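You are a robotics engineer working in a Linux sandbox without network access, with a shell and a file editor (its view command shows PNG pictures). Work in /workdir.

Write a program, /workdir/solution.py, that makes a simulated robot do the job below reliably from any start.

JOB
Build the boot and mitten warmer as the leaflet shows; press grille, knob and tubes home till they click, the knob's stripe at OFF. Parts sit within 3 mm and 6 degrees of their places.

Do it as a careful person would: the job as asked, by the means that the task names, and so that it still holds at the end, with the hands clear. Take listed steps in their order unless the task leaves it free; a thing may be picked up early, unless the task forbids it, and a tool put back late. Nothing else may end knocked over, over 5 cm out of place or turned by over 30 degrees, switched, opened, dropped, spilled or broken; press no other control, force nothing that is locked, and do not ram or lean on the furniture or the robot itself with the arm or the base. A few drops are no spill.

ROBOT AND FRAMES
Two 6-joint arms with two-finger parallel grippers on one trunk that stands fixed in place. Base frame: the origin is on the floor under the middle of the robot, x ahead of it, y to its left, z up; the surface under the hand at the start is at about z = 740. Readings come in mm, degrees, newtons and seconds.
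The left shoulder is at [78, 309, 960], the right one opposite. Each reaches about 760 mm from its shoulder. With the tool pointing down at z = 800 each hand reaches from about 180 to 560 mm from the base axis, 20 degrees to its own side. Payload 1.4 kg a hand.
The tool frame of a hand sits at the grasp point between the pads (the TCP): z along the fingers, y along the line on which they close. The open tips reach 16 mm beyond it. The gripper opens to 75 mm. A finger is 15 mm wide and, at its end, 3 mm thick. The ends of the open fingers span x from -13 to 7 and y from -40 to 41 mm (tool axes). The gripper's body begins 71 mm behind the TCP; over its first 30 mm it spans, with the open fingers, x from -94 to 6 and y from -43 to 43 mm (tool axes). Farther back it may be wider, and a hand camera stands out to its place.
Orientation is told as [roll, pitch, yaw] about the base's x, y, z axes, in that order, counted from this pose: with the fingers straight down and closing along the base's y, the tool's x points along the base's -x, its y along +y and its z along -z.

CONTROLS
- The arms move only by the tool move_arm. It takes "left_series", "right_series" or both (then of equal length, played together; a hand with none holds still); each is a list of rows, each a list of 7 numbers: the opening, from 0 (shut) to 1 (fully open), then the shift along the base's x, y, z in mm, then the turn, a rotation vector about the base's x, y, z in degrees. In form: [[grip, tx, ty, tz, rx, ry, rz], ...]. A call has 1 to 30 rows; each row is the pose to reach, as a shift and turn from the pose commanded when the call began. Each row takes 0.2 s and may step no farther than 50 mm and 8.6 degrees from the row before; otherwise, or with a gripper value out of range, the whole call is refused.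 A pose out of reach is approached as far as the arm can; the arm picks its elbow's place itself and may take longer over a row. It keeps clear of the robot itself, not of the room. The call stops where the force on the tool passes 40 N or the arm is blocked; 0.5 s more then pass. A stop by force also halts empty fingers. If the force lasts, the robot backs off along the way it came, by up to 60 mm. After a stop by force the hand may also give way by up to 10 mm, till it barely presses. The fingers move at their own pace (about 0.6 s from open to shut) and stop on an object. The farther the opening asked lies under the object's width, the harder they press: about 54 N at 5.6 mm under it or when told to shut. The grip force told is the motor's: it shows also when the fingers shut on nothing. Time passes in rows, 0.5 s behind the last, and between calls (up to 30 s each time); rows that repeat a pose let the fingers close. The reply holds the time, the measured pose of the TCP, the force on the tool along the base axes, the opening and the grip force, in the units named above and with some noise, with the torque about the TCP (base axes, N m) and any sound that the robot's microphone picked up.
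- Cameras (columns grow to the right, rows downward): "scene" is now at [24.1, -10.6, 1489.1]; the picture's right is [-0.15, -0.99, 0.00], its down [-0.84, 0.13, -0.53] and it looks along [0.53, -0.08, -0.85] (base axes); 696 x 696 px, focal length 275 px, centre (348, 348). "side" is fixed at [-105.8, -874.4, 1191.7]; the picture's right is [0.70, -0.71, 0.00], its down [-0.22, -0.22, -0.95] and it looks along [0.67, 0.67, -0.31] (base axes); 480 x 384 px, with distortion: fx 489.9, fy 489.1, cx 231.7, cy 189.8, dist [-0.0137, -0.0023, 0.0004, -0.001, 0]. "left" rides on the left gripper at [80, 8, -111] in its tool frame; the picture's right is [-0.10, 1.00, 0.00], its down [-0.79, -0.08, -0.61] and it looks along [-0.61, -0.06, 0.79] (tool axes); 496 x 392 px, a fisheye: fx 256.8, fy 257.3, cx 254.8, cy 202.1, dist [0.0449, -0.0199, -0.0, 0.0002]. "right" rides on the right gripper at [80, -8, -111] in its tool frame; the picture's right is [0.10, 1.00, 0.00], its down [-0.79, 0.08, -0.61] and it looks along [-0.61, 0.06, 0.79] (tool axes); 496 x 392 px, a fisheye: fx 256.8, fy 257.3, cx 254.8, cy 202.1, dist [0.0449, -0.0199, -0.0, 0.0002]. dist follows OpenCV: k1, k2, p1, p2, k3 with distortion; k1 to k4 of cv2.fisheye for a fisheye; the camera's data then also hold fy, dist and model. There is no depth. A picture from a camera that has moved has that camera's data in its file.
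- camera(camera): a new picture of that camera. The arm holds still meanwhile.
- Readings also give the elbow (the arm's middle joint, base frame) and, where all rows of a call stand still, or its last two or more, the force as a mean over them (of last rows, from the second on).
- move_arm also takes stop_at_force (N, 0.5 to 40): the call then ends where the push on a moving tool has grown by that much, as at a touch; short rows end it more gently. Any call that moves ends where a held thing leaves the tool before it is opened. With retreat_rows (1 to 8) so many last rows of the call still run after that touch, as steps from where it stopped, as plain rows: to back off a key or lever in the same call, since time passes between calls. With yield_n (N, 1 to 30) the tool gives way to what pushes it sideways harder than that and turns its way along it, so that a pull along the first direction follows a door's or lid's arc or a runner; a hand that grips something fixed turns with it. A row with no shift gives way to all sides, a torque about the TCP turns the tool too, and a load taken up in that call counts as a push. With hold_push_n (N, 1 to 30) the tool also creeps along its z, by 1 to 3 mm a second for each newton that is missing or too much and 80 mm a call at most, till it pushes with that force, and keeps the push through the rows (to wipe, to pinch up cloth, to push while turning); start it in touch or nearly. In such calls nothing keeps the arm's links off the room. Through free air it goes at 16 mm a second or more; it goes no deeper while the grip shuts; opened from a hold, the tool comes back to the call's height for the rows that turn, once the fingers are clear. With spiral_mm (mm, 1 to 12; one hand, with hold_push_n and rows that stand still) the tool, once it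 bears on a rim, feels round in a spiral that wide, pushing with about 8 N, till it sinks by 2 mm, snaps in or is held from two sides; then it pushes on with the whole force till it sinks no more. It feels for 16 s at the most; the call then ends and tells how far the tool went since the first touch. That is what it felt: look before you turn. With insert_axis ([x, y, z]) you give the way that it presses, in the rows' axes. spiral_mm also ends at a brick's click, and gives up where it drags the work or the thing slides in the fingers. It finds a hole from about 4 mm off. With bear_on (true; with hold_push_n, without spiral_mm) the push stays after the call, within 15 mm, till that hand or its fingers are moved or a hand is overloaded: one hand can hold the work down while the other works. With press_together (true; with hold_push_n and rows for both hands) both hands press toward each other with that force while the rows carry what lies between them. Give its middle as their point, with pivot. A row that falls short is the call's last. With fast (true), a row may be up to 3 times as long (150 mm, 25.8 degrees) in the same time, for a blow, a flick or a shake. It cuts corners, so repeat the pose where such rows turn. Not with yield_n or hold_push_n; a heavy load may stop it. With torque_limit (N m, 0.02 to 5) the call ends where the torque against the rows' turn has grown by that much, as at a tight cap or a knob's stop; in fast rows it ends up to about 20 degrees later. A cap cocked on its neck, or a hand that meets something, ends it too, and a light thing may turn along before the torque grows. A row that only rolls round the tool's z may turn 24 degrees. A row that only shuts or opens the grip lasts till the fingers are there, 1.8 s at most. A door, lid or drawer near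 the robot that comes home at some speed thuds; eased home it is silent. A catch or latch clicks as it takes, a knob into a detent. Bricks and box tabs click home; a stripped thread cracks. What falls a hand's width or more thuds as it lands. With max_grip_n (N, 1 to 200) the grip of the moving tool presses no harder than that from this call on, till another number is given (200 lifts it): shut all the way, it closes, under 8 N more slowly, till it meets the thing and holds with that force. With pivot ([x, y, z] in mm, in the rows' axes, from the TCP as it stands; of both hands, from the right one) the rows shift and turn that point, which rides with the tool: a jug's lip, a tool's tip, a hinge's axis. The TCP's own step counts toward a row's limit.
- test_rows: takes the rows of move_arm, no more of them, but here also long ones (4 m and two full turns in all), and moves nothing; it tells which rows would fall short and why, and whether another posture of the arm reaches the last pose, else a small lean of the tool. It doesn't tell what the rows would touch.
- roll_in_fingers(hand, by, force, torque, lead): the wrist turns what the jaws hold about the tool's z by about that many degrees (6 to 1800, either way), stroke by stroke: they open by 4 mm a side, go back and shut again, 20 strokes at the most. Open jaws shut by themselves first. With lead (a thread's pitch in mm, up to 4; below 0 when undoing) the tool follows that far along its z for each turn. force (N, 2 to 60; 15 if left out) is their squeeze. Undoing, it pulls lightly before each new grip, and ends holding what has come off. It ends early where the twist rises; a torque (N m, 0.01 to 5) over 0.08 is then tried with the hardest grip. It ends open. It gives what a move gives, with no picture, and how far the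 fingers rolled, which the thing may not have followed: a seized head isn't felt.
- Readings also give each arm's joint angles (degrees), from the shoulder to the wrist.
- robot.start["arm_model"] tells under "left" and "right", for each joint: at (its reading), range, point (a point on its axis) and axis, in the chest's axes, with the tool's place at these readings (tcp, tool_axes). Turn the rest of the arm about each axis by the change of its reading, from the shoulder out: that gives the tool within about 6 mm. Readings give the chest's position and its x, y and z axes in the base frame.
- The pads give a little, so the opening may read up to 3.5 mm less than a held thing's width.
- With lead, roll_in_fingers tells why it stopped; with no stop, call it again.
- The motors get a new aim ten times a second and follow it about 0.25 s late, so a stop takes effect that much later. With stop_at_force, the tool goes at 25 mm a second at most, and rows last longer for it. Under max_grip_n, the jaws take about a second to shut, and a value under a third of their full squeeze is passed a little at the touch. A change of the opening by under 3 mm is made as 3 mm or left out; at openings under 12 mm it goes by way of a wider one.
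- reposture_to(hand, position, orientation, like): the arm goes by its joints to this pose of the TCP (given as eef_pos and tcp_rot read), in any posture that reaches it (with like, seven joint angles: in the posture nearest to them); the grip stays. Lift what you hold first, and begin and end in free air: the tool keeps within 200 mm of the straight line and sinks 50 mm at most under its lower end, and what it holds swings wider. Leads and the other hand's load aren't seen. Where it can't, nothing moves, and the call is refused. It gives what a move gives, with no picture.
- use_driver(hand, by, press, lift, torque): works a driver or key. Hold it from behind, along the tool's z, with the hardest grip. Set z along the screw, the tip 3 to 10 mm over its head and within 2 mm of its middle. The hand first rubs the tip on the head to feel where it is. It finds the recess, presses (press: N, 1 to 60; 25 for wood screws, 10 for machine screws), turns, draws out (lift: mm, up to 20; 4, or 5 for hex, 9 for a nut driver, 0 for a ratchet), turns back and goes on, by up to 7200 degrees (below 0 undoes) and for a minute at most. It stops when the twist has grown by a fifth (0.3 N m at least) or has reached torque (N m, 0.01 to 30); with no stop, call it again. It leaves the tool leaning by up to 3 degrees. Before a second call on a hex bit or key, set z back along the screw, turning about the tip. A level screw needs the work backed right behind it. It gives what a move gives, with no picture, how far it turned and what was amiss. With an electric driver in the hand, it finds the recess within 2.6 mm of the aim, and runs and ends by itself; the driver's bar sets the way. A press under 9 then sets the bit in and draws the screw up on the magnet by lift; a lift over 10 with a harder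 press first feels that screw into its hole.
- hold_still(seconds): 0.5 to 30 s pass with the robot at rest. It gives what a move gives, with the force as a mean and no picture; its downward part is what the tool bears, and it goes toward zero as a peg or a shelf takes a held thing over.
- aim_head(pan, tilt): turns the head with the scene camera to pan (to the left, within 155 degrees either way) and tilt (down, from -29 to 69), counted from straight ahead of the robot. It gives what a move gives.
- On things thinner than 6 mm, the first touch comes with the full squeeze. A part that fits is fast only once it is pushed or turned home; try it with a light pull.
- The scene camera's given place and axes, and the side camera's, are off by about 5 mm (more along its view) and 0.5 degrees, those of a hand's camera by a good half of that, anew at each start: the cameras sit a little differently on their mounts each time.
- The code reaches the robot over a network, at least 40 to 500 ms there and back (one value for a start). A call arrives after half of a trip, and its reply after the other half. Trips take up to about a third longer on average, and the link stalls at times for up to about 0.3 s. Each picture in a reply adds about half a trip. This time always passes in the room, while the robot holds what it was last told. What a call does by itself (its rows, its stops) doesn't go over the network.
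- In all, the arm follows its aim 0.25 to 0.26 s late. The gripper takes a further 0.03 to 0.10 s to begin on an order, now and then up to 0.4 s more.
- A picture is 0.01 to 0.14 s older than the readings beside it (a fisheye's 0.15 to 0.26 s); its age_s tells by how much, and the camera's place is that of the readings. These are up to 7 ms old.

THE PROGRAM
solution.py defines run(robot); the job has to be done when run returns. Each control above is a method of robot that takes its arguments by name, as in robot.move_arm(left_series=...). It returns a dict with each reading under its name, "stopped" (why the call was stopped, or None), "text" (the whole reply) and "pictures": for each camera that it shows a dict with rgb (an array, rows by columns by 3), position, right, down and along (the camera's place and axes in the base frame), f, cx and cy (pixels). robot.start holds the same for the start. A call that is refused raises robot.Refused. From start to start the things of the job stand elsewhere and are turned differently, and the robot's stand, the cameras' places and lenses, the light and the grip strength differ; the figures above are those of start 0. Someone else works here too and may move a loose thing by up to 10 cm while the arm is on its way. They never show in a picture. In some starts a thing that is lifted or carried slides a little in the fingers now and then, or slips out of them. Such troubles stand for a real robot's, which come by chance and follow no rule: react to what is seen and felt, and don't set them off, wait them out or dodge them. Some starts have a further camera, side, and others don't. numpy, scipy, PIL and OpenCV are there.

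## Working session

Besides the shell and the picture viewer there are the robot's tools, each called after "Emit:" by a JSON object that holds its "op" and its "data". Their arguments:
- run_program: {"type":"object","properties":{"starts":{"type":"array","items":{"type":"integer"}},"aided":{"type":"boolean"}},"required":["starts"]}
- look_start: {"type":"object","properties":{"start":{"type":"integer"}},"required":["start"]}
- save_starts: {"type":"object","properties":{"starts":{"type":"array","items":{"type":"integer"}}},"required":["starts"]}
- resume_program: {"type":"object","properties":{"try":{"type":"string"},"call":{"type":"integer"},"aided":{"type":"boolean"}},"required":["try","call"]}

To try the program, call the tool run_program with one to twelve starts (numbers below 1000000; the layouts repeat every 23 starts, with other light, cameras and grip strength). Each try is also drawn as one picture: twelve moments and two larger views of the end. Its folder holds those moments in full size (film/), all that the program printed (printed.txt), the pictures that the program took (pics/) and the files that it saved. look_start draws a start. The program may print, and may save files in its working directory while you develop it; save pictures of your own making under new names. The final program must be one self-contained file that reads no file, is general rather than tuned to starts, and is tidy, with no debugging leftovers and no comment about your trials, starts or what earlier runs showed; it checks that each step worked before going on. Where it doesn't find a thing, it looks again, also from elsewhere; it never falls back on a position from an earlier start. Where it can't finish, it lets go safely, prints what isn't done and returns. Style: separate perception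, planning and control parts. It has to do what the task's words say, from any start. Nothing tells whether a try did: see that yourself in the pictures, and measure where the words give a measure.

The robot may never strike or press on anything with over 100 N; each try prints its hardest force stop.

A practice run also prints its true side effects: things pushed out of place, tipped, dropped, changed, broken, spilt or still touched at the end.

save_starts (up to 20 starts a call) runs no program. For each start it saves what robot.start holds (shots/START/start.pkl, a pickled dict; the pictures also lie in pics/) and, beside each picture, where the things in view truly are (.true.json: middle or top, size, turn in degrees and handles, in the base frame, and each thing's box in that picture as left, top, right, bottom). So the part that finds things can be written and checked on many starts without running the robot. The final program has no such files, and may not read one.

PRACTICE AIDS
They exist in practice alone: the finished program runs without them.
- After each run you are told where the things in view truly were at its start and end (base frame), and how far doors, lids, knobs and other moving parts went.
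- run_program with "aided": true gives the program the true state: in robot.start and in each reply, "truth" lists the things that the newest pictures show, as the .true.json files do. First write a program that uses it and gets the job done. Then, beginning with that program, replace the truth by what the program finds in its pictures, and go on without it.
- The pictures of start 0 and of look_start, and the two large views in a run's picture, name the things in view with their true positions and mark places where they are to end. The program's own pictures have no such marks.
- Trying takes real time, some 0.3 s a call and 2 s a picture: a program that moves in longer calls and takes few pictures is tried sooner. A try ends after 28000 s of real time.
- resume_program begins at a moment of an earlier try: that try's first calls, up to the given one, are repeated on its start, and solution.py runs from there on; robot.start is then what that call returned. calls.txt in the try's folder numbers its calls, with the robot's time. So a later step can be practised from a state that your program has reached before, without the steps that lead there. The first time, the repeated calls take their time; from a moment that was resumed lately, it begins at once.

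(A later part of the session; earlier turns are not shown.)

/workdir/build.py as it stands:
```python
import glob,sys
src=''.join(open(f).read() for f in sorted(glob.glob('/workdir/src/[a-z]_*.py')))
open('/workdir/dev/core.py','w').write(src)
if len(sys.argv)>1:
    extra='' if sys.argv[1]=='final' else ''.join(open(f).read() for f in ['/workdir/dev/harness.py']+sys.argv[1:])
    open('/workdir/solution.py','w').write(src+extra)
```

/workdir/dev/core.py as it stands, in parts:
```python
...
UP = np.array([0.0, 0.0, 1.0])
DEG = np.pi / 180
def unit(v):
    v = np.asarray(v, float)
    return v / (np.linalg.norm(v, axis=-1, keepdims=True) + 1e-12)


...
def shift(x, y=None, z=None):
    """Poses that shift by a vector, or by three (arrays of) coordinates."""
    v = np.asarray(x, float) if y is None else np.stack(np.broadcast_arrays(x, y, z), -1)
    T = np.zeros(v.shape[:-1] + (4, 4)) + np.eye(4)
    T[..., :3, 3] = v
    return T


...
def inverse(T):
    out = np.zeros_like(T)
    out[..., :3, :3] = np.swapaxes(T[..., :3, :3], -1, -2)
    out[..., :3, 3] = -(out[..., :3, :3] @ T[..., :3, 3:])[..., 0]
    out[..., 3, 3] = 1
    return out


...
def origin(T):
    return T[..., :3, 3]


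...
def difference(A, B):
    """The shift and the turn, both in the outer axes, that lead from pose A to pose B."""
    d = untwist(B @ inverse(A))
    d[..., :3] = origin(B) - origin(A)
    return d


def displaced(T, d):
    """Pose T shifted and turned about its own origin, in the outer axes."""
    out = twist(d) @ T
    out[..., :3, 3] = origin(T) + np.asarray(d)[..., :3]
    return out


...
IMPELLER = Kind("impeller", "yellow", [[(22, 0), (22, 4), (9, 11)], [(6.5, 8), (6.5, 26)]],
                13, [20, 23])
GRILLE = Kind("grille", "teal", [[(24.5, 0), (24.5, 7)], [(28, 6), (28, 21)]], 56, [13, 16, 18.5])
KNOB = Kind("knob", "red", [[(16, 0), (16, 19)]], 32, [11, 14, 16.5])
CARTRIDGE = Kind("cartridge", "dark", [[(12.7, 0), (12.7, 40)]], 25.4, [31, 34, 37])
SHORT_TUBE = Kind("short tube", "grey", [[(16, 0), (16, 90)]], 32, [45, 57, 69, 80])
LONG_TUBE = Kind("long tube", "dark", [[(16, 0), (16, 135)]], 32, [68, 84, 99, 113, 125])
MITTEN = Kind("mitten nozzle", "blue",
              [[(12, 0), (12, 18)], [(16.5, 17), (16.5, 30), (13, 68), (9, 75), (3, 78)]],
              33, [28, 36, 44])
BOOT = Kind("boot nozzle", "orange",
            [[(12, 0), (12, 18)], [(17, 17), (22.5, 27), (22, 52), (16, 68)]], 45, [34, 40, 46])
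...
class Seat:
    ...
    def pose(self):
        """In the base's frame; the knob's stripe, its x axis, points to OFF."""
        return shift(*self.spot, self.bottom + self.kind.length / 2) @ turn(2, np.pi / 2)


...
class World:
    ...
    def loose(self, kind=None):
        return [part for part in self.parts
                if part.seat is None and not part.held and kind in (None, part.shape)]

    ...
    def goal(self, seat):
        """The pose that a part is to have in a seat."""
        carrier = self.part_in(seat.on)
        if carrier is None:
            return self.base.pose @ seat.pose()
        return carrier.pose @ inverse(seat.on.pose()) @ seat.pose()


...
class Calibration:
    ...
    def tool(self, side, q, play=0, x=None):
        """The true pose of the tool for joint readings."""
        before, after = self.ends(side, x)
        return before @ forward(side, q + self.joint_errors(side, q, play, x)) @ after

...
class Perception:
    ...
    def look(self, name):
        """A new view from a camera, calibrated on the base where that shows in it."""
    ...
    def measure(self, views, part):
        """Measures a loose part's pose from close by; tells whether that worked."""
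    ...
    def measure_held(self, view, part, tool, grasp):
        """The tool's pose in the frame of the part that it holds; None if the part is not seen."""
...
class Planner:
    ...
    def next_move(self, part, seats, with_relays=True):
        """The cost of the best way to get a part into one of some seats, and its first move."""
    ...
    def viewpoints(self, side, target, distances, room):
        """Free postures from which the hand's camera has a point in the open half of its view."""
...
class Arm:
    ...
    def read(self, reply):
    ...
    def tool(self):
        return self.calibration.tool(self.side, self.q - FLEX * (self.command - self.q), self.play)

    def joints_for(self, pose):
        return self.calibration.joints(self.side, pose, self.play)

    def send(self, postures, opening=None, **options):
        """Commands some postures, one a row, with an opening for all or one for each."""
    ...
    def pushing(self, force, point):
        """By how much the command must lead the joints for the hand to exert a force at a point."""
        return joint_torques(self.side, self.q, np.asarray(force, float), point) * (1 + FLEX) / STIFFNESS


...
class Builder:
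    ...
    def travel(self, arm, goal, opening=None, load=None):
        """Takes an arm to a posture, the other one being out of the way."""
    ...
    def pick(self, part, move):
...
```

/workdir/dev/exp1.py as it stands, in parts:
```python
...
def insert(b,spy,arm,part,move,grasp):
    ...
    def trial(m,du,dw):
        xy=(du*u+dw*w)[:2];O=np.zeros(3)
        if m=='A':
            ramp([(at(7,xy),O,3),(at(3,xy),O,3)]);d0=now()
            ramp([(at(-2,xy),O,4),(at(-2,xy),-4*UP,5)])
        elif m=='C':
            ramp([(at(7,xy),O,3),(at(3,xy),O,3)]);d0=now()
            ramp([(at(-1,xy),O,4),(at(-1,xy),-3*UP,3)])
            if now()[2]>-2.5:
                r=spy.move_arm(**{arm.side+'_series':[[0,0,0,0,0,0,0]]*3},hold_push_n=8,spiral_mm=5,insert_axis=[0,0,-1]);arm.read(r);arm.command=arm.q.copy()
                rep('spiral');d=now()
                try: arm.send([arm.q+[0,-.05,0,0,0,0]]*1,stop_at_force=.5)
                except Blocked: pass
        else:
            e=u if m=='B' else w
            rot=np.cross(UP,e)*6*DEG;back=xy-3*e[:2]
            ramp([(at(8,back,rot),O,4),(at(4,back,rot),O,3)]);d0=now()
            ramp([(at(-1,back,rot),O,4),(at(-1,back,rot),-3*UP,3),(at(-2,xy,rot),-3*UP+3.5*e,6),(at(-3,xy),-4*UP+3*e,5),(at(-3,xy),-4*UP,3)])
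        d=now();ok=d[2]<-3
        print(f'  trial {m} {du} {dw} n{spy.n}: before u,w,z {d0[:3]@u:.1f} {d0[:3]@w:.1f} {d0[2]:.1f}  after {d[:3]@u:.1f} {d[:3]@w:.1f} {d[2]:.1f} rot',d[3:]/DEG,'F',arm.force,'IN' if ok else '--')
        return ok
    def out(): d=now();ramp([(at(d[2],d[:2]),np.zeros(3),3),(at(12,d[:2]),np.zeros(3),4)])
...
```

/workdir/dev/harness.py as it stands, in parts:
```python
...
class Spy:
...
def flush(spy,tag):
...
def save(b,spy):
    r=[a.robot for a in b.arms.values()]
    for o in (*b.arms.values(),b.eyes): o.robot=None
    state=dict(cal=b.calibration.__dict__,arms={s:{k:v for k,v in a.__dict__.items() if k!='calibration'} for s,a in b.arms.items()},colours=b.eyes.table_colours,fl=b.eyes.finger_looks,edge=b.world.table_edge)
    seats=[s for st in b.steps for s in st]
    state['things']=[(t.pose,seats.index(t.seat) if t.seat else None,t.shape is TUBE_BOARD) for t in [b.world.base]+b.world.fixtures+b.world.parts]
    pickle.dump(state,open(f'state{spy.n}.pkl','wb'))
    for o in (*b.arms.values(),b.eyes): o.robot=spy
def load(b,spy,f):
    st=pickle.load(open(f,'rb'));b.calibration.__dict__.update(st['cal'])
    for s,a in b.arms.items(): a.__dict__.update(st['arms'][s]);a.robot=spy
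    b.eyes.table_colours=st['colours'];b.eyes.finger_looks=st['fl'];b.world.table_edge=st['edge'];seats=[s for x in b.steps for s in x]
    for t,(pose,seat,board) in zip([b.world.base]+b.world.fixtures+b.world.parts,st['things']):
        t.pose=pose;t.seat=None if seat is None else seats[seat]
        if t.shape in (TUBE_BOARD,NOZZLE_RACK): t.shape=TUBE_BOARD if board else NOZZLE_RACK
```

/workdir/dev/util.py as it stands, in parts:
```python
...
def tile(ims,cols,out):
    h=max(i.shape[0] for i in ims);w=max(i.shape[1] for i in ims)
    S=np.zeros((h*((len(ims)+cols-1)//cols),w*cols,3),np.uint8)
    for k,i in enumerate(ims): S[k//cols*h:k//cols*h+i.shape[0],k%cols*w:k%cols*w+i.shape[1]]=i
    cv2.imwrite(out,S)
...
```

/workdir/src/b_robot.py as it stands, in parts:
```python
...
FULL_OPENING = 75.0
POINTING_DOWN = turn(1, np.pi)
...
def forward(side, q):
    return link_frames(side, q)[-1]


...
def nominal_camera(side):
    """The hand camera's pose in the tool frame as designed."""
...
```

```bash
cd /workdir; grep -E "^==|trial|TEXT|SETBACK|BAD|NOT" runs/011_start4/printed.txt | sed -E 's/ F \[.*\] (IN|--)/ \1/; s/before u,w,z/b/; s/\["(left|right) joints[^]]*\]",//; s/rot.*//' | cut -c1-125 | sed -n '35,125p'
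```

```text
   TEXT 158 None  'heard: snap']
== n162 t407 real 704 knob right cost 3.5 lean 0.004308115509616073 0.0 pinch [0. 0. 7.] (105.0, -34.0)
  trial A 0 0 n179: b 0.2 1.1 2.5  after 0.8 2.6 -5.1 
  trial A 2.5 0 n182: b 1.5 1.3 5.8  after 0.7 3.1 -5.0 
  trial A -2.5 0 n185: b -2.4 -1.8 7.0  after -1.2 1.5 -5.4 
  trial A 0 2.5 n188: b -0.1 3.0 4.0  after 0.7 5.0 -5.5 
  trial A 0 -2.5 n191: b -2.1 -3.7 7.1  after 0.5 0.7 -5.5 
  trial B 0 0 n195: b -3.2 2.0 1.2  after 6.0 8.7 -15.4 
  trial B 2.5 0 n198: b -0.4 1.4 1.9  after 6.5 7.6 -14.5 
  trial B -2.5 0 n201: b -6.6 2.4 2.1  after 5.1 9.1 -13.7 
  trial B 0 2.5 n204: b -4.6 4.3 3.4  after 6.8 10.6 -15.1 
  trial B 0 -2.5 n207: b -4.2 -2.8 6.8  after 6.5 6.8 -15.3 
  trial D 0 0 n211: b 1.9 -1.5 1.0  after 1.9 19.0 -15.7 
  trial D 2.5 0 n214: b 1.3 -1.2 3.3  after 3.8 13.9 -14.2 
  trial D -2.5 0 n217: b -0.9 -3.4 3.1  after -1.2 19.4 -15.7 
  trial D 0 2.5 n220: b -0.9 0.6 4.0  after 2.2 18.9 -16.1 
  trial D 0 -2.5 n223: b -0.9 -5.2 5.1  after 3.0 19.0 -15.7 
  trial B 0 0 n227: b -4.5 0.2 7.4  after 5.3 9.0 -15.2 
== n240 t592 real 977 cartridge right cost 2.9 lean 0.13104393952789906 0.0 pinch [ 0.  0. 17.] (36.0, -34.0)
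  trial A 0 0 n253: b 0.1 -0.4 6.7  after -2.6 -0.0 -12.1 
  trial A 2.5 0 n256: b 1.0 0.3 1.5  after -0.2 0.7 0.5 
  trial A -2.5 0 n259: b -1.1 0.4 5.5  after -2.7 -0.4 -10.4 
  trial A 0 2.5 n262: b -1.7 4.7 1.9  after -2.2 4.3 1.6 
  trial A 0 -2.5 n265: b -0.7 -2.6 7.4  after -2.5 -0.5 -12.0 
  trial B 0 0 n269: b -6.3 -0.2 5.7  after -0.5 -0.4 -14.9 
  trial B 2.5 0 n272: b -2.2 -0.5 6.4  after -0.2 0.0 -15.3 
  trial B -2.5 0 n275: b -7.7 -0.9 6.7  after -0.2 0.3 -13.2 
  trial B 0 2.5 n278: b -4.1 2.1 5.9  after 13.3 3.2 3.5 
  trial B 0 -2.5 n281: b -5.0 -3.6 7.0  after 1.8 -1.1 -15.0 
NOT SEEN IN HAND
  trial D 0 0 n285: b -1.2 -1.4 1.0  after -1.4 0.4 -14.4 
  trial D 2.5 0 n288: b -0.6 -1.3 -0.1  after -0.3 0.3 -15.0 
  trial D -2.5 0 n291: b -2.7 -1.3 2.3  after -2.0 1.2 -13.0 
  trial D 0 2.5 n294: b -1.9 0.6 1.2  after -2.3 0.9 -11.9 
  trial D 0 -2.5 n297: b -2.2 -4.5 2.6  after -2.2 1.2 -13.0 
  trial B 0 0 n301: b -3.4 -0.2 7.5  after -0.2 -0.2 -14.2 
== n308 t764 real 1264 cartridge right cost 3.2 lean 19.989916356946026 20.0 pinch [ 0.  0. 17.] (-20.0, -34.0)
  trial B 0 0 n323: b -0.3 1.9 2.2  after 10.7 2.5 0.5 
  trial D 0 0 n327: b 32.2 0.2 2.5  after 28.8 3.0 6.2 
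  trial A 0 0 n331: b 43.7 1.6 6.2  after 42.5 1.2 5.8 
  trial B 0 0 n335: b 15.1 1.6 2.7  after 27.6 2.6 -10.3 
== n342 t830 real 1358 short tube left cost 2.9 lean 46.70416932069236 42.0 pinch [ 0.  0. 35.] (37.0, 38.0)
  trial A 0 0 n358: b -0.8 -2.0 0.3  after -3.6 -2.4 -9.0 
  trial A 2.5 0 n361: b 0.1 1.5 5.0  after -2.9 -2.5 -9.6 
  trial A -2.5 0 n364: b -1.9 0.9 6.0  after -5.7 -2.7 -8.9 
  trial A 0 2.5 n367: b -2.7 4.2 6.7  after -5.2 0.9 -8.5 
  trial A 0 -2.5 n370: b -2.5 -2.5 0.3  after -5.6 -4.3 -8.3 
  trial B 0 0 n374: b -4.6 1.9 5.7  after 0.7 -7.0 -13.2 
  trial B 2.5 0 n377: b -2.8 0.6 7.1  after -1.5 -0.9 -17.0 
  trial B -2.5 0 n380: b -7.9 -0.8 1.9  after -0.6 -7.2 -12.5 
  trial B 0 2.5 n383: b -3.5 3.8 8.7  after 0.9 -5.5 -11.9 
  trial B 0 -2.5 n386: b -5.1 -1.3 5.1  after 0.8 -9.9 -12.7 
  trial D 0 0 n390: b 0.5 -1.4 7.4  after -1.6 -1.3 -10.3 
  trial D 2.5 0 n393: b 0.1 -1.6 6.2  after -0.3 -0.1 -21.2 
  trial D -2.5 0 n396: b -2.5 -1.9 5.4  after -3.6 -1.8 -10.0 
  trial D 0 2.5 n399: b -2.2 1.6 6.5  after -5.0 8.9 -10.0 
  trial D 0 -2.5 n402: b -2.6 -3.3 6.6  after -2.8 -3.0 -10.5 
  trial B 0 0 n406: b -5.6 -0.8 1.2  after -0.5 0.6 -16.0 
== n419 t1017 real 1643 short tube left cost 8.0 lean 23.69822158407169 72.0 pinch [ 0.  0. 12.] (-37.0, 38.0)
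  trial B 0 0 n438: b -5.2 1.2 8.9  after -1.8 -1.0 -8.0 
   TEXT 443 stopped in row 3 (left hand): the arm was blocked; the commanded pose is now the measured one  'heard: snap', 'st
== n447 t1068 real 1720 mitten nozzle right cost 2.5 lean 9.74511449585529 9.999999999999943 pinch [  0.   0. -11.] (37.0, 38
  trial A 0 0 n460: b 0.0 0.4 4.5  after -3.6 -1.3 -12.0 
  trial A 2.5 0 n463: b 0.4 0.6 3.8  after -0.3 0.6 2.8 
  trial A -2.5 0 n466: b -0.3 -0.0 3.7  after -2.5 1.2 3.5 
  trial A 0 2.5 n469: b -0.2 2.1 5.6  after -0.9 2.4 3.1 
  trial A 0 -2.5 n472: b -0.1 -2.1 3.2  after -1.2 -2.4 2.6 
  trial B 0 0 n476: b -4.4 1.3 6.6  after 0.4 -1.0 -15.5 
  trial B 2.5 0 n479: b -1.8 0.8 7.0  after 1.1 -0.5 -14.9 
  trial B -2.5 0 n482: b -7.3 -0.3 1.6  after -1.4 -1.1 -14.6 
  trial B 0 2.5 n485: b -5.3 3.0 5.3  after -0.1 -0.6 -15.6 
  trial B 0 -2.5 n488: b -3.8 -2.2 1.9  after 10.9 -3.5 1.7 
  trial D 0 0 n492: b 0.9 -2.9 3.5  after -1.6 -0.0 -14.0 
  trial D 2.5 0 n495: b 0.2 -1.1 4.7  after -0.4 -0.9 -14.5 
  trial D -2.5 0 n498: b -2.2 -2.2 5.8  after -2.9 0.7 -14.5 
  trial D 0 2.5 n501: b -0.5 0.6 5.5  after -0.9 1.9 -14.0 
  trial D 0 -2.5 n504: b 0.5 -5.2 5.3  after -2.5 0.4 -13.5 
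  trial B 0 0 n508: b -3.8 0.2 4.9  after 0.3 -0.7 -11.9 
== n515 t1245 real 1948 mitten nozzle right cost 2.8 lean 20.104572822522186 19.99999999999997 pinch [  0.   0. -11.] (-37.0,
   TEXT 533 None  'heard: pop', 'stops so far: 1']
  trial B 0 0 n533: b -3.4 1.5 6.5  after 2.8 -0.1 -2.9 
  trial D 0 0 n537: b 3.6 -1.7 -1.3  after 1.1 2.2 -1.9 
  trial A 0 0 n541: b 3.1 -1.3 0.9  after 2.5 -1.4 0.9 
  trial B 0 0 n545: b 3.4 -0.7 2.3  after 2.1 -0.6 2.2 
  trial D 0 0 n549: b 3.9 -2.9 2.9  after 1.2 3.1 2.3 
  trial A 0 0 n553: b 5.4 -0.9 2.7  after 2.5 -0.5 -1.1 
```

```bash
cd /workdir; for r in 011_start21 011_start4; do grep -E "^==|down|press|TEXT|eased" runs/$r/printed.txt | sed -E 's/\["(left|right) joints[^]]*\]",//; s/rot.*F/F/' | cut -c1-95 | awk '/^==/{p=($0~/impeller|tube/)} p' | grep -vE "press (4|12|18) " | head -60; done
```

```text
== n24 t52 real 53 impeller left cost 3.2 lean 0.03337373738708038 0.0 pinch [ 0.  0. 10.] (-95
  down n90 foot [  1.4   0.8 -16.6] F [-2.6  2.1 -0.6]
  press 3 n91 foot [  1.2   0.4 -16.6] F [-1.3  1.2  3.6]
  press 6 n92 foot [  0.5   0.3 -16.8] F [-5.8  4.1  6.3]
  eased n93 foot [  1.    1.5 -16.7] F [-0.8 -0.4 -0.3]
== n348 t775 real 1261 short tube left cost 3.3 lean 36.40493109316748 54.0 pinch [ 0.  0. 35.]
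  down n416 foot [  0.9  -0.8 -21.2] F [-8.8 -1.4  1.7]
  press 8 n418 foot [  1.7   0.2 -23.7] F [ 5.2 -0.7  7. ]
  press 15 n420 foot [  1.5  -0.1 -23.5] F [ 1.  -0.1 15.2]
  press 21 n422 foot [  2.2   0.2 -22.9] F [-8.8 -3.2 24.3]
  press 24 n423 foot [  0.5   0.5 -24.2] F [ 2.1 -2.3 24.3]
   TEXT 424 stopped in row 3 (left hand): the arm was blocked; the commanded pose is now the me
  eased n425 foot [ -0.5  -0.8 -24.7] F [0.9 0.2 2. ]
== n428 t956 real 1516 short tube left cost 5.1 lean 48.61911579137612 42.0 pinch [ 0.  0. 24.]
  down n447 foot [  3.7   3.7 -18.5] F [-3.8  3.5  2.9]
  press 8 n449 foot [  3.6   2.4 -18.5] F [ 2.  -5.  10.6]
  press 15 n451 foot [  3.5   2.5 -18. ] F [-1.1 -0.3 18.4]
  press 21 n453 foot [  2.3   4.2 -19.1] F [-2.3  0.3 25.1]
  press 24 n454 foot [  1.8   4.8 -21.6] F [ 0.6 -3.5 28.4]
   TEXT 455 stopped in row 3 (left hand): the arm was blocked; the commanded pose is now the me
  eased n456 foot [  1.6   3.2 -21.1] F [ 1.7 -7.4  2.2]
== n563 t1236 real 1903 long tube left cost 2.9 lean 47.028755126478075 42.0 pinch [ 0.   0.  5
  down n630 foot [ -6.1   7.5 -24.7] F [1.6 0.4 2.9]
  press 8 n632 foot [ -6.    7.6 -24.7] F [-2.4  1.2 12.2]
  press 15 n634 foot [ -5.9   7.8 -24.3] F [-4.1  1.5 19.4]
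  press 21 n636 foot [ -7.3   7.6 -24.8] F [-1.1  1.2 25.5]
  press 24 n637 foot [ -9.6   7.7 -28.4] F [ 0.9  2.3 28.9]
  press 27 n638 foot [ -9.9   7.6 -29.3] F [ 0.4  2.1 35. ]
  eased n639 foot [ -5.9   5.9 -24.9] F [-5.3 -1.2  2.8]
== n642 t1411 real 2108 long tube left cost 13.5 lean 22.94974889938476 6.0 pinch [ 0.   0.  57
  put down [399.9 281.1 752. ] lean 88.3 hd 13
== n667 t1450 real 2144 long tube right cost 3.7 lean 48.00000000000003 42.0 pinch [ 0.   0.  3
  down n687 foot [ -1.5   1.8 -18.5] F [ 3.4 -0.2  0.2]
  press 8 n689 foot [ -0.5   0.7 -19.3] F [ 2.9  0.1 10.3]
  press 15 n691 foot [  0.5   0.2 -19.5] F [ 2.9  0.8 15.7]
  press 21 n693 foot [  0.4   0.6 -20. ] F [ 0.2  0.1 22.7]
  press 24 n694 foot [ -0.3  -0.5 -20.6] F [-3.4  1.4 24.6]
  press 27 n695 foot [ -0.9  -0.7 -21.6] F [ 1.2  0.5 28.1]
  eased n696 foot [ -0.7   3.  -19. ] F [ 8.  -0.5  1.5]
== n24 t60 real 58 impeller left cost 4.2 lean 24.993858254576708 25.0 pinch [ 0.  0. 10.] (-95
  down n86 foot [ -1.    0.4 -16.9] F [ 5.2 -2.4  1.4]
  press 3 n87 foot [ -0.8   0.4 -16. ] F [ 0.  -0.1  1.1]
  press 6 n88 foot [ -0.8  -0.2 -16.1] F [10.9 -6.2  6.6]
  eased n89 foot [ -1.6   0.4 -17. ] F [-2.9  1.6 -0.5]
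== n342 t830 real 1358 short tube left cost 2.9 lean 46.70416932069236 42.0 pinch [ 0.  0. 35.]
  down n407 foot [  0.5  -0.3 -18.8] F [ 2.3 -1.8  0. ]
  press 8 n409 foot [  2.    0.7 -29.4] F [-1.9 -0.8  8.9]
  press 15 n411 foot [  1.2   0.7 -28.9] F [-6.8  2.2 16. ]
  press 21 n413 foot [  1.4   0.2 -28.5] F [ 0.8 -0.4 22. ]
  press 24 n414 foot [ -0.3   0.9 -29.4] F [ 0.5 -1.1 23.8]
  press 27 n415 foot [  0.2   0.6 -29.2] F [ 4.3 -1.4 26.7]
  eased n416 foot [  0.2  -1.2 -28.3] F [11.  -2.1 -1.6]
== n419 t1017 real 1643 short tube left cost 8.0 lean 23.69822158407169 72.0 pinch [ 0.  0. 12.
  down n439 foot [ 0.3 -4.2 -8.2] F [-1.8  2.3  1.9]
  press 8 n441 foot [ 1.8 -2.3 -8.8] F [ 3.  -1.7  8.1]
   TEXT 443 stopped in row 3 (left hand): the arm was blocked; the commanded pose is now the me
  eased n444 foot [ -0.4  -2.4 -10.5] F [-1.8  1.  -1. ]
```

```bash
cd /workdir
ls runs/011_start21 | grep -E "pick|seated|relay" | tr '\n' ' '; ls runs/011_start4 | grep -E "pick|seated|relay"| tr '\n' ' '; ls runs/011_start21 | grep state| tr '\n' ' ';ls runs/011_start4 | grep state| tr '\n' ' '
cat > /tmp/q.py <<'E'
import sys; sys.path.insert(0,'/workdir/dev')
from util import *
ims=[]
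for f in sys.argv[1:]:
    im=cv2.imread(f);h,w=im.shape[:2];ims.append(cv2.resize(im[::-1,::-1][::-1,::-1][300:680,300:680],None,fx=1.05,fy=1.05,interpolation=cv2.INTER_CUBIC))
tile(ims,4,'/workdir/view/a.png')
E
cp /tmp/q.py dev/mid.py
```

```text
v036_0_pick.jpg v096_0_seated.jpg v106_0_pick.jpg v171_0_seated.jpg v184_0_pick.jpg v250_0_seated.jpg v260_0_pick.jpg v320_0_seated.jpg v335_0_pick.jpg v348_0_seated.jpg v361_0_pick.jpg v428_0_seated.jpg v441_0_pick.jpg v459_0_seated.jpg v473_0_pick.jpg v535_0_seated.jpg v546_0_pick.jpg v563_0_seated.jpg v576_0_pick.jpg v642_0_seated.jpg v657_0_pick.jpg v659_0_relay.jpg v679_0_pick.jpg v699_0_seated.jpg v713_0_pick.jpg v032_0_pick.jpg v092_0_seated.jpg v099_0_pick.jpg v162_0_seated.jpg v174_0_pick.jpg v240_0_seated.jpg v248_0_pick.jpg v308_0_seated.jpg v318_0_pick.jpg v342_0_seated.jpg v353_0_pick.jpg v419_0_seated.jpg v433_0_pick.jpg v447_0_seated.jpg v455_0_pick.jpg v515_0_seated.jpg v528_0_pick.jpg state171.pkl state24.pkl state250.pkl state320.pkl state348.pkl state428.pkl state459.pkl state535.pkl state563.pkl state642.pkl state667.pkl state699.pkl state96.pkl state162.pkl state24.pkl state240.pkl state308.pkl state342.pkl state419.pkl state447.pkl state515.pkl state92.pkl 
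```

```bash
cd /workdir; cat > dev/exp2.py <<'E'
def run(robot):
    spy=Spy(robot);b=Builder(spy);load(b,spy,'/workdir/runs/011_start21/state24.pkl');out=[]
    for side in ('left','right'):
      arm=b.arms[side]
      for kind in (IMPELLER,GRILLE,SHORT_TUBE,LONG_TUBE,KNOB,CARTRIDGE,MITTEN,BOOT):
        part=min(b.world.loose(kind),key=lambda p:p.pose[0,3])
        if (part.pose[1,3]>0)!=(side=='left'): continue
        Q=b.planner.viewpoints(side,origin(part.pose),(150,175,200),22)
        if not len(Q): continue
        d=origin(b.calibration.tool(side,Q)@nominal_camera(side))-origin(part.pose);dist=np.linalg.norm(d,axis=1);d=unit(d)
        ch=[np.argmin(d[:,2]+dist/300)]
        for _ in range(3): ch.append(np.argmax(np.min([np.linalg.norm(d-d[c],axis=1) for c in ch],0)-dist/200-.4*d[:,2]))
        for c in ch:
            try: b.travel(arm,Q[c],FULL_OPENING)
            except Setback: continue
            v=b.eyes.look(side);b.eyes.measure([v],part);flush(spy,'shape');v.likenesses={};out.append((kind.name,part.pose,v.__dict__))
    pickle.dump(out,open('shapes.pkl','wb'))
    # knob
    seat=b.steps[2][0];part=b.world.loose(KNOB)[0];c,move=b.planner.next_move(part,[seat]);arm=b.arms[move.side];grasp=b.pick(part,move);flush(spy,'pick')
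    foot=shift(0,0,-KNOB.length/2)
    def G(): return shift(0,0,seat.depth)@b.world.goal(seat)@foot
    def at(h,xy=(0,0),rot=(0,0,0)): return displaced(G(),np.r_[xy,h,rot])@inverse(foot)@grasp
    b.travel(arm,arm.joints_for(at(14)),None,(part,grasp))
    v=b.eyes.look(arm.side);g=b.eyes.measure_held(v,part,arm.tool(),grasp);flush(spy,'held');print(grasp,g)
    save(b,spy);pickle.dump((grasp,g,arm.side),open('grasp.pkl','wb'))
    def now(): return difference(G(),arm.tool()@inverse(grasp)@foot)
    def pt(): return origin(arm.tool()@inverse(grasp)@foot)
    def ramp(keys):
        q=[arm.command[None]]
        for T,F,n in keys: q.append(np.linspace(q[-1][-1],arm.joints_for(T)+arm.pushing(F,pt()),n+1)[1:])
        arm.send(np.concatenate(q[1:]))
    O=np.zeros(3)
    for x,y in [(k,0) for k in np.arange(-20,21,2.)]+[(0,k) for k in np.arange(-8,9,2.)]:
        ramp([(at(9,now()[:2]),O,2),(at(9,(x,y)),O,2),(at(2,(x,y)),O,4)]);d0=now()
        ramp([(at(-3,(x,y)),O,4),(at(-4,(x,y)),-5*UP,5)]);d=now();print(f'probe {x} {y} n{spy.n}',d0[:3],d[:3],arm.force)
    ramp([(at(25,now()[:2]),O,4)])
    # resync test
    try: arm.send([arm.command+[0,-.03,0,0,0,0]]*2,stop_at_force=.5)
    except Blocked as e: print('blocked',e)
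    T=forward(arm.side,arm.q)
    r=spy.reposture_to(hand=arm.side,position=origin(T).tolist(),orientation=Rotation.from_matrix((T@inverse(POINTING_DOWN))[:3,:3]).as_euler('xyz',True).tolist(),like=spy.last[arm.side+'_joint angles'])
    print(r['text']);q=arm.q;arm.read(r);print((arm.q-q)/DEG)
E
python build.py dev/exp2.py
```

```text
(no output)
```

Emit:
{"op": "resume_program", "data": {"try": "011_start21", "call": 24}}

```text
start 21: the program ran to its end; ended at 408 s after 148 calls; force stops 0; side effects: md knob is still touched; picture: runs/012_start21/film.png
truly, at the start (base frame, mm): blower base middle [468.0, 27.0, 773.0], turned -89.0 degrees; fan impeller middle [366.0, 245.0, 753.0], turned 126.0 degrees; charcoal cartridge middle [408.0, -286.0, 760.0], turned 120.0 degrees; charcoal cartridge middle [368.0, -208.0, 760.0], turned 153.0 degrees; boot nozzle middle [511.0, -431.0, 774.0], turned 22.0 degrees; mitten nozzle middle [458.0, -214.0, 779.0], turned 103.0 degrees; mitten nozzle middle [633.0, -355.0, 779.0], turned 157.0 degrees; boot nozzle middle [411.0, -456.0, 774.0], turned -68.0 degrees; long air tube middle [385.0, 457.0, 756.0], turned -180.0 degrees; short air tube middle [498.0, 268.0, 762.0], turned 48.0 degrees; short air tube middle [627.0, 210.0, 762.0], turned -132.0 degrees; long air tube middle [709.0, 363.0, 756.0], turned -17.0 degrees; fan grille middle [366.0, 358.0, 750.0], turned 93.0 degrees; timer knob middle [578.0, -476.0, 749.0], turned 158.0 degrees; nozzle rack middle [550.0, -270.0, 749.0], turned -90.0 degrees; tube board middle [569.0, 341.0, 753.0], turned -93.0 degrees
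truly, at the end (base frame, mm): blower base middle [468.0, 27.0, 773.0], turned -89.0 degrees; fan impeller middle [366.0, 245.0, 753.0], turned 126.0 degrees; charcoal cartridge middle [408.0, -286.0, 760.0], turned 120.0 degrees; charcoal cartridge middle [368.0, -208.0, 760.0], turned 153.0 degrees; boot nozzle middle [511.0, -431.0, 774.0], turned 22.0 degrees; mitten nozzle middle [458.0, -214.0, 779.0], turned 103.0 degrees; mitten nozzle middle [633.0, -355.0, 779.0], turned 157.0 degrees; boot nozzle middle [411.0, -456.0, 774.0], turned -68.0 degrees; long air tube middle [385.0, 457.0, 756.0], turned -180.0 degrees; short air tube middle [498.0, 268.0, 762.0], turned 48.0 degrees; short air tube middle [627.0, 210.0, 762.0], turned -132.0 degrees; long air tube middle [709.0, 363.0, 756.0], turned -17.0 degrees; fan grille middle [366.0, 358.0, 750.0], turned 93.0 degrees; timer knob middle [431.0, -75.0, 844.0], turned -85.0 degrees; nozzle rack middle [550.0, -270.0, 749.0], turned -90.0 degrees
 [ 3.4 -1.3  4.3] [ 4.9 -1.6 -6.6] [6.5 2.4 5.1]
probe 6.0 0 n113 [ 4.3 -0.7  1.5] [ 6.4 -2.3 -7. ] [-7.2 -2.9  2.8]
probe 8.0 0 n115 [ 6.2 -2.3  1. ] [ 7.4 -2.4 -7.2] [0.9 0.3 5.4]
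probe 10.0 0 n117 [10.1 -0.3  5.3] [ 8.8 -1.9 -6.9] [-1.4 -0.2  4.2]
probe 12.0 0 n119 [10.5 -1.5  3.7] [12.7 -1.1 -6.6] [1.1 1.3 6.2]
probe 14.0 0 n121 [12.6 -0.1  1.6] [13.4 -2.3 -7. ] [-0.6  0.   3.9]
probe 16.0 0 n123 [15.2 -0.5  5.3] [16.4 -1.6 -6.9] [5.4 2.7 4.9]
probe 18.0 0 n125 [17.3 -0.4  3. ] [16.7 -1.8 -6.8] [-2.9 -0.8  3.3]
probe 20.0 0 n127 [18.4 -1.4  3.4] [ 18.3  -5.3 -17.6] [-12.   -4.4   0.3]
probe 0 -8.0 n129 [ -1.5 -11.4  -1. ] [ -0.6 -11.7  -7. ] [-2.4 -1.6  4.8]
probe 0 -6.0 n131 [ 1.8 -9.4  4.6] [ 0.7 -9.8 -6.9] [-0.8 -0.6  2.6]
probe 0 -4.0 n133 [ 0.3 -5.7  0.9] [-0.4 -6.9 -7.3] [-8.8 -3.   3.5]
probe 0 -2.0 n135 [-0.3 -4.4  4.6] [-0.6 -4.9 -7.2] [1.9 0.5 4.9]
probe 0 0.0 n137 [-0.2 -2.4  3.1] [-0.1 -2.9 -6.9] [-1.2 -0.8  4.1]
probe 0 2.0 n139 [-0.5 -0.5  3.3] [ 1.8 -0.6 -8.7] [6.7 3.8 4.1]
probe 0 4.0 n141 [0.3 1.  1.2] [ 1.3  0.1 -9. ] [ 0.5 -0.3  3.4]
probe 0 6.0 n143 [-0.9  3.3  3.2] [-0.5  2.4 -7.2] [-10.3  -4.    3.3]
probe 0 8.0 n145 [-0.3  5.2  2.5] [-0.3  4.7 -7.1] [-3.2 -1.5  3.3]
   TEXT 147 stopped in row 1 (right hand): the force on the tool changed by as much as was asked; the commanded pose now lies on the row's line, as far along as the tool got ["right joints allow a turn about the tool's z of: [60.0, -170.0]", "stopped in row 1 (right hand): the force on the tool changed by as much as was asked; the commanded pose now lies on the row's line, as far along as the tool got"]
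blocked stopped in row 1 (right hand): the force on the tool changed by as much as was asked; the commanded pose now lies on the row's line, as far along as the tool got
clock: 407.9
left_eef_pos: [211.6, 517.7, 1030.4]
left_tcp_rot: [0.2, -10.1, 54.9]
left_force: [0.3, -0.5, 0.4]
left_torque: [0.01, 0.03, -0.02]
left_width: 75.0
left_gripper_force: 0.0
left_joint angles: [-55.0, -0.1, 0.0, 92.3, 77.8, 90.2, 0.0]
left_elbow: [70.8, 316.1, 1223.9]
right_eef_pos: [431.3, -71.8, 852.1]
right_tcp_rot: [0.7, 4.8, -25.2]
right_force: [2.6, 0.7, 1.0]
right_torque: [-0.03, 0.04, -0.02]
right_width: 30.8
right_gripper_force: 53.2
right_joint angles: [25.5, 50.2, 0.0, 62.9, 69.4, 85.9, 50.6]
right_elbow: [261.0, -204.0, 1129.0]
chest position: [0.1, -0.0, 960.0]
chest axes: [[1.0, 0.0, 0.0], [0.0, 1.0, 0.0], [0.0, 0.0, 1.0]]
head pan, tilt: [1.6, 53.4]
[ 0. -0.  0. -0. -0.  0.]
```

```bash
cd /workdir && ls && wc -l src/*.py dev/*.py && cat build.py
```

```text
build.py
cal.pkl
cal2.pkl
dev
montage.py
pics
runs
shots
solution.py
src
start0
t1.py
t10.py
t11.py
t12.py
t2.py
t3.py
t4.py
t5.py
t6.py
t7.py
t8.py
t9.py
view
   195 src/a_geometry.py
   152 src/b_robot.py
   274 src/c_kit.py
   115 src/d_calibration.py
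   253 src/e_vision.py
   282 src/f_perception.py
   253 src/g_planning.py
   103 src/h_control.py
    83 src/i_job.py
    45 dev/basefit.py
  1710 dev/core.py
    10 dev/crop.py
    17 dev/errmodel.py
   111 dev/exp1.py
    42 dev/exp2.py
    51 dev/harness.py
    73 dev/kin.py
     6 dev/mid.py
    14 dev/sheet.py
    30 dev/track.py
    57 dev/util.py
    29 dev/vis.py
  3905 total
import glob,sys
src=''.join(open(f).read() for f in sorted(glob.glob('/workdir/src/[a-z]_*.py')))
open('/workdir/dev/core.py','w').write(src)
if len(sys.argv)>1:
    extra='' if sys.argv[1]=='final' else ''.join(open(f).read() for f in ['/workdir/dev/harness.py']+sys.argv[1:])
    open('/workdir/solution.py','w').write(src+extra)
```

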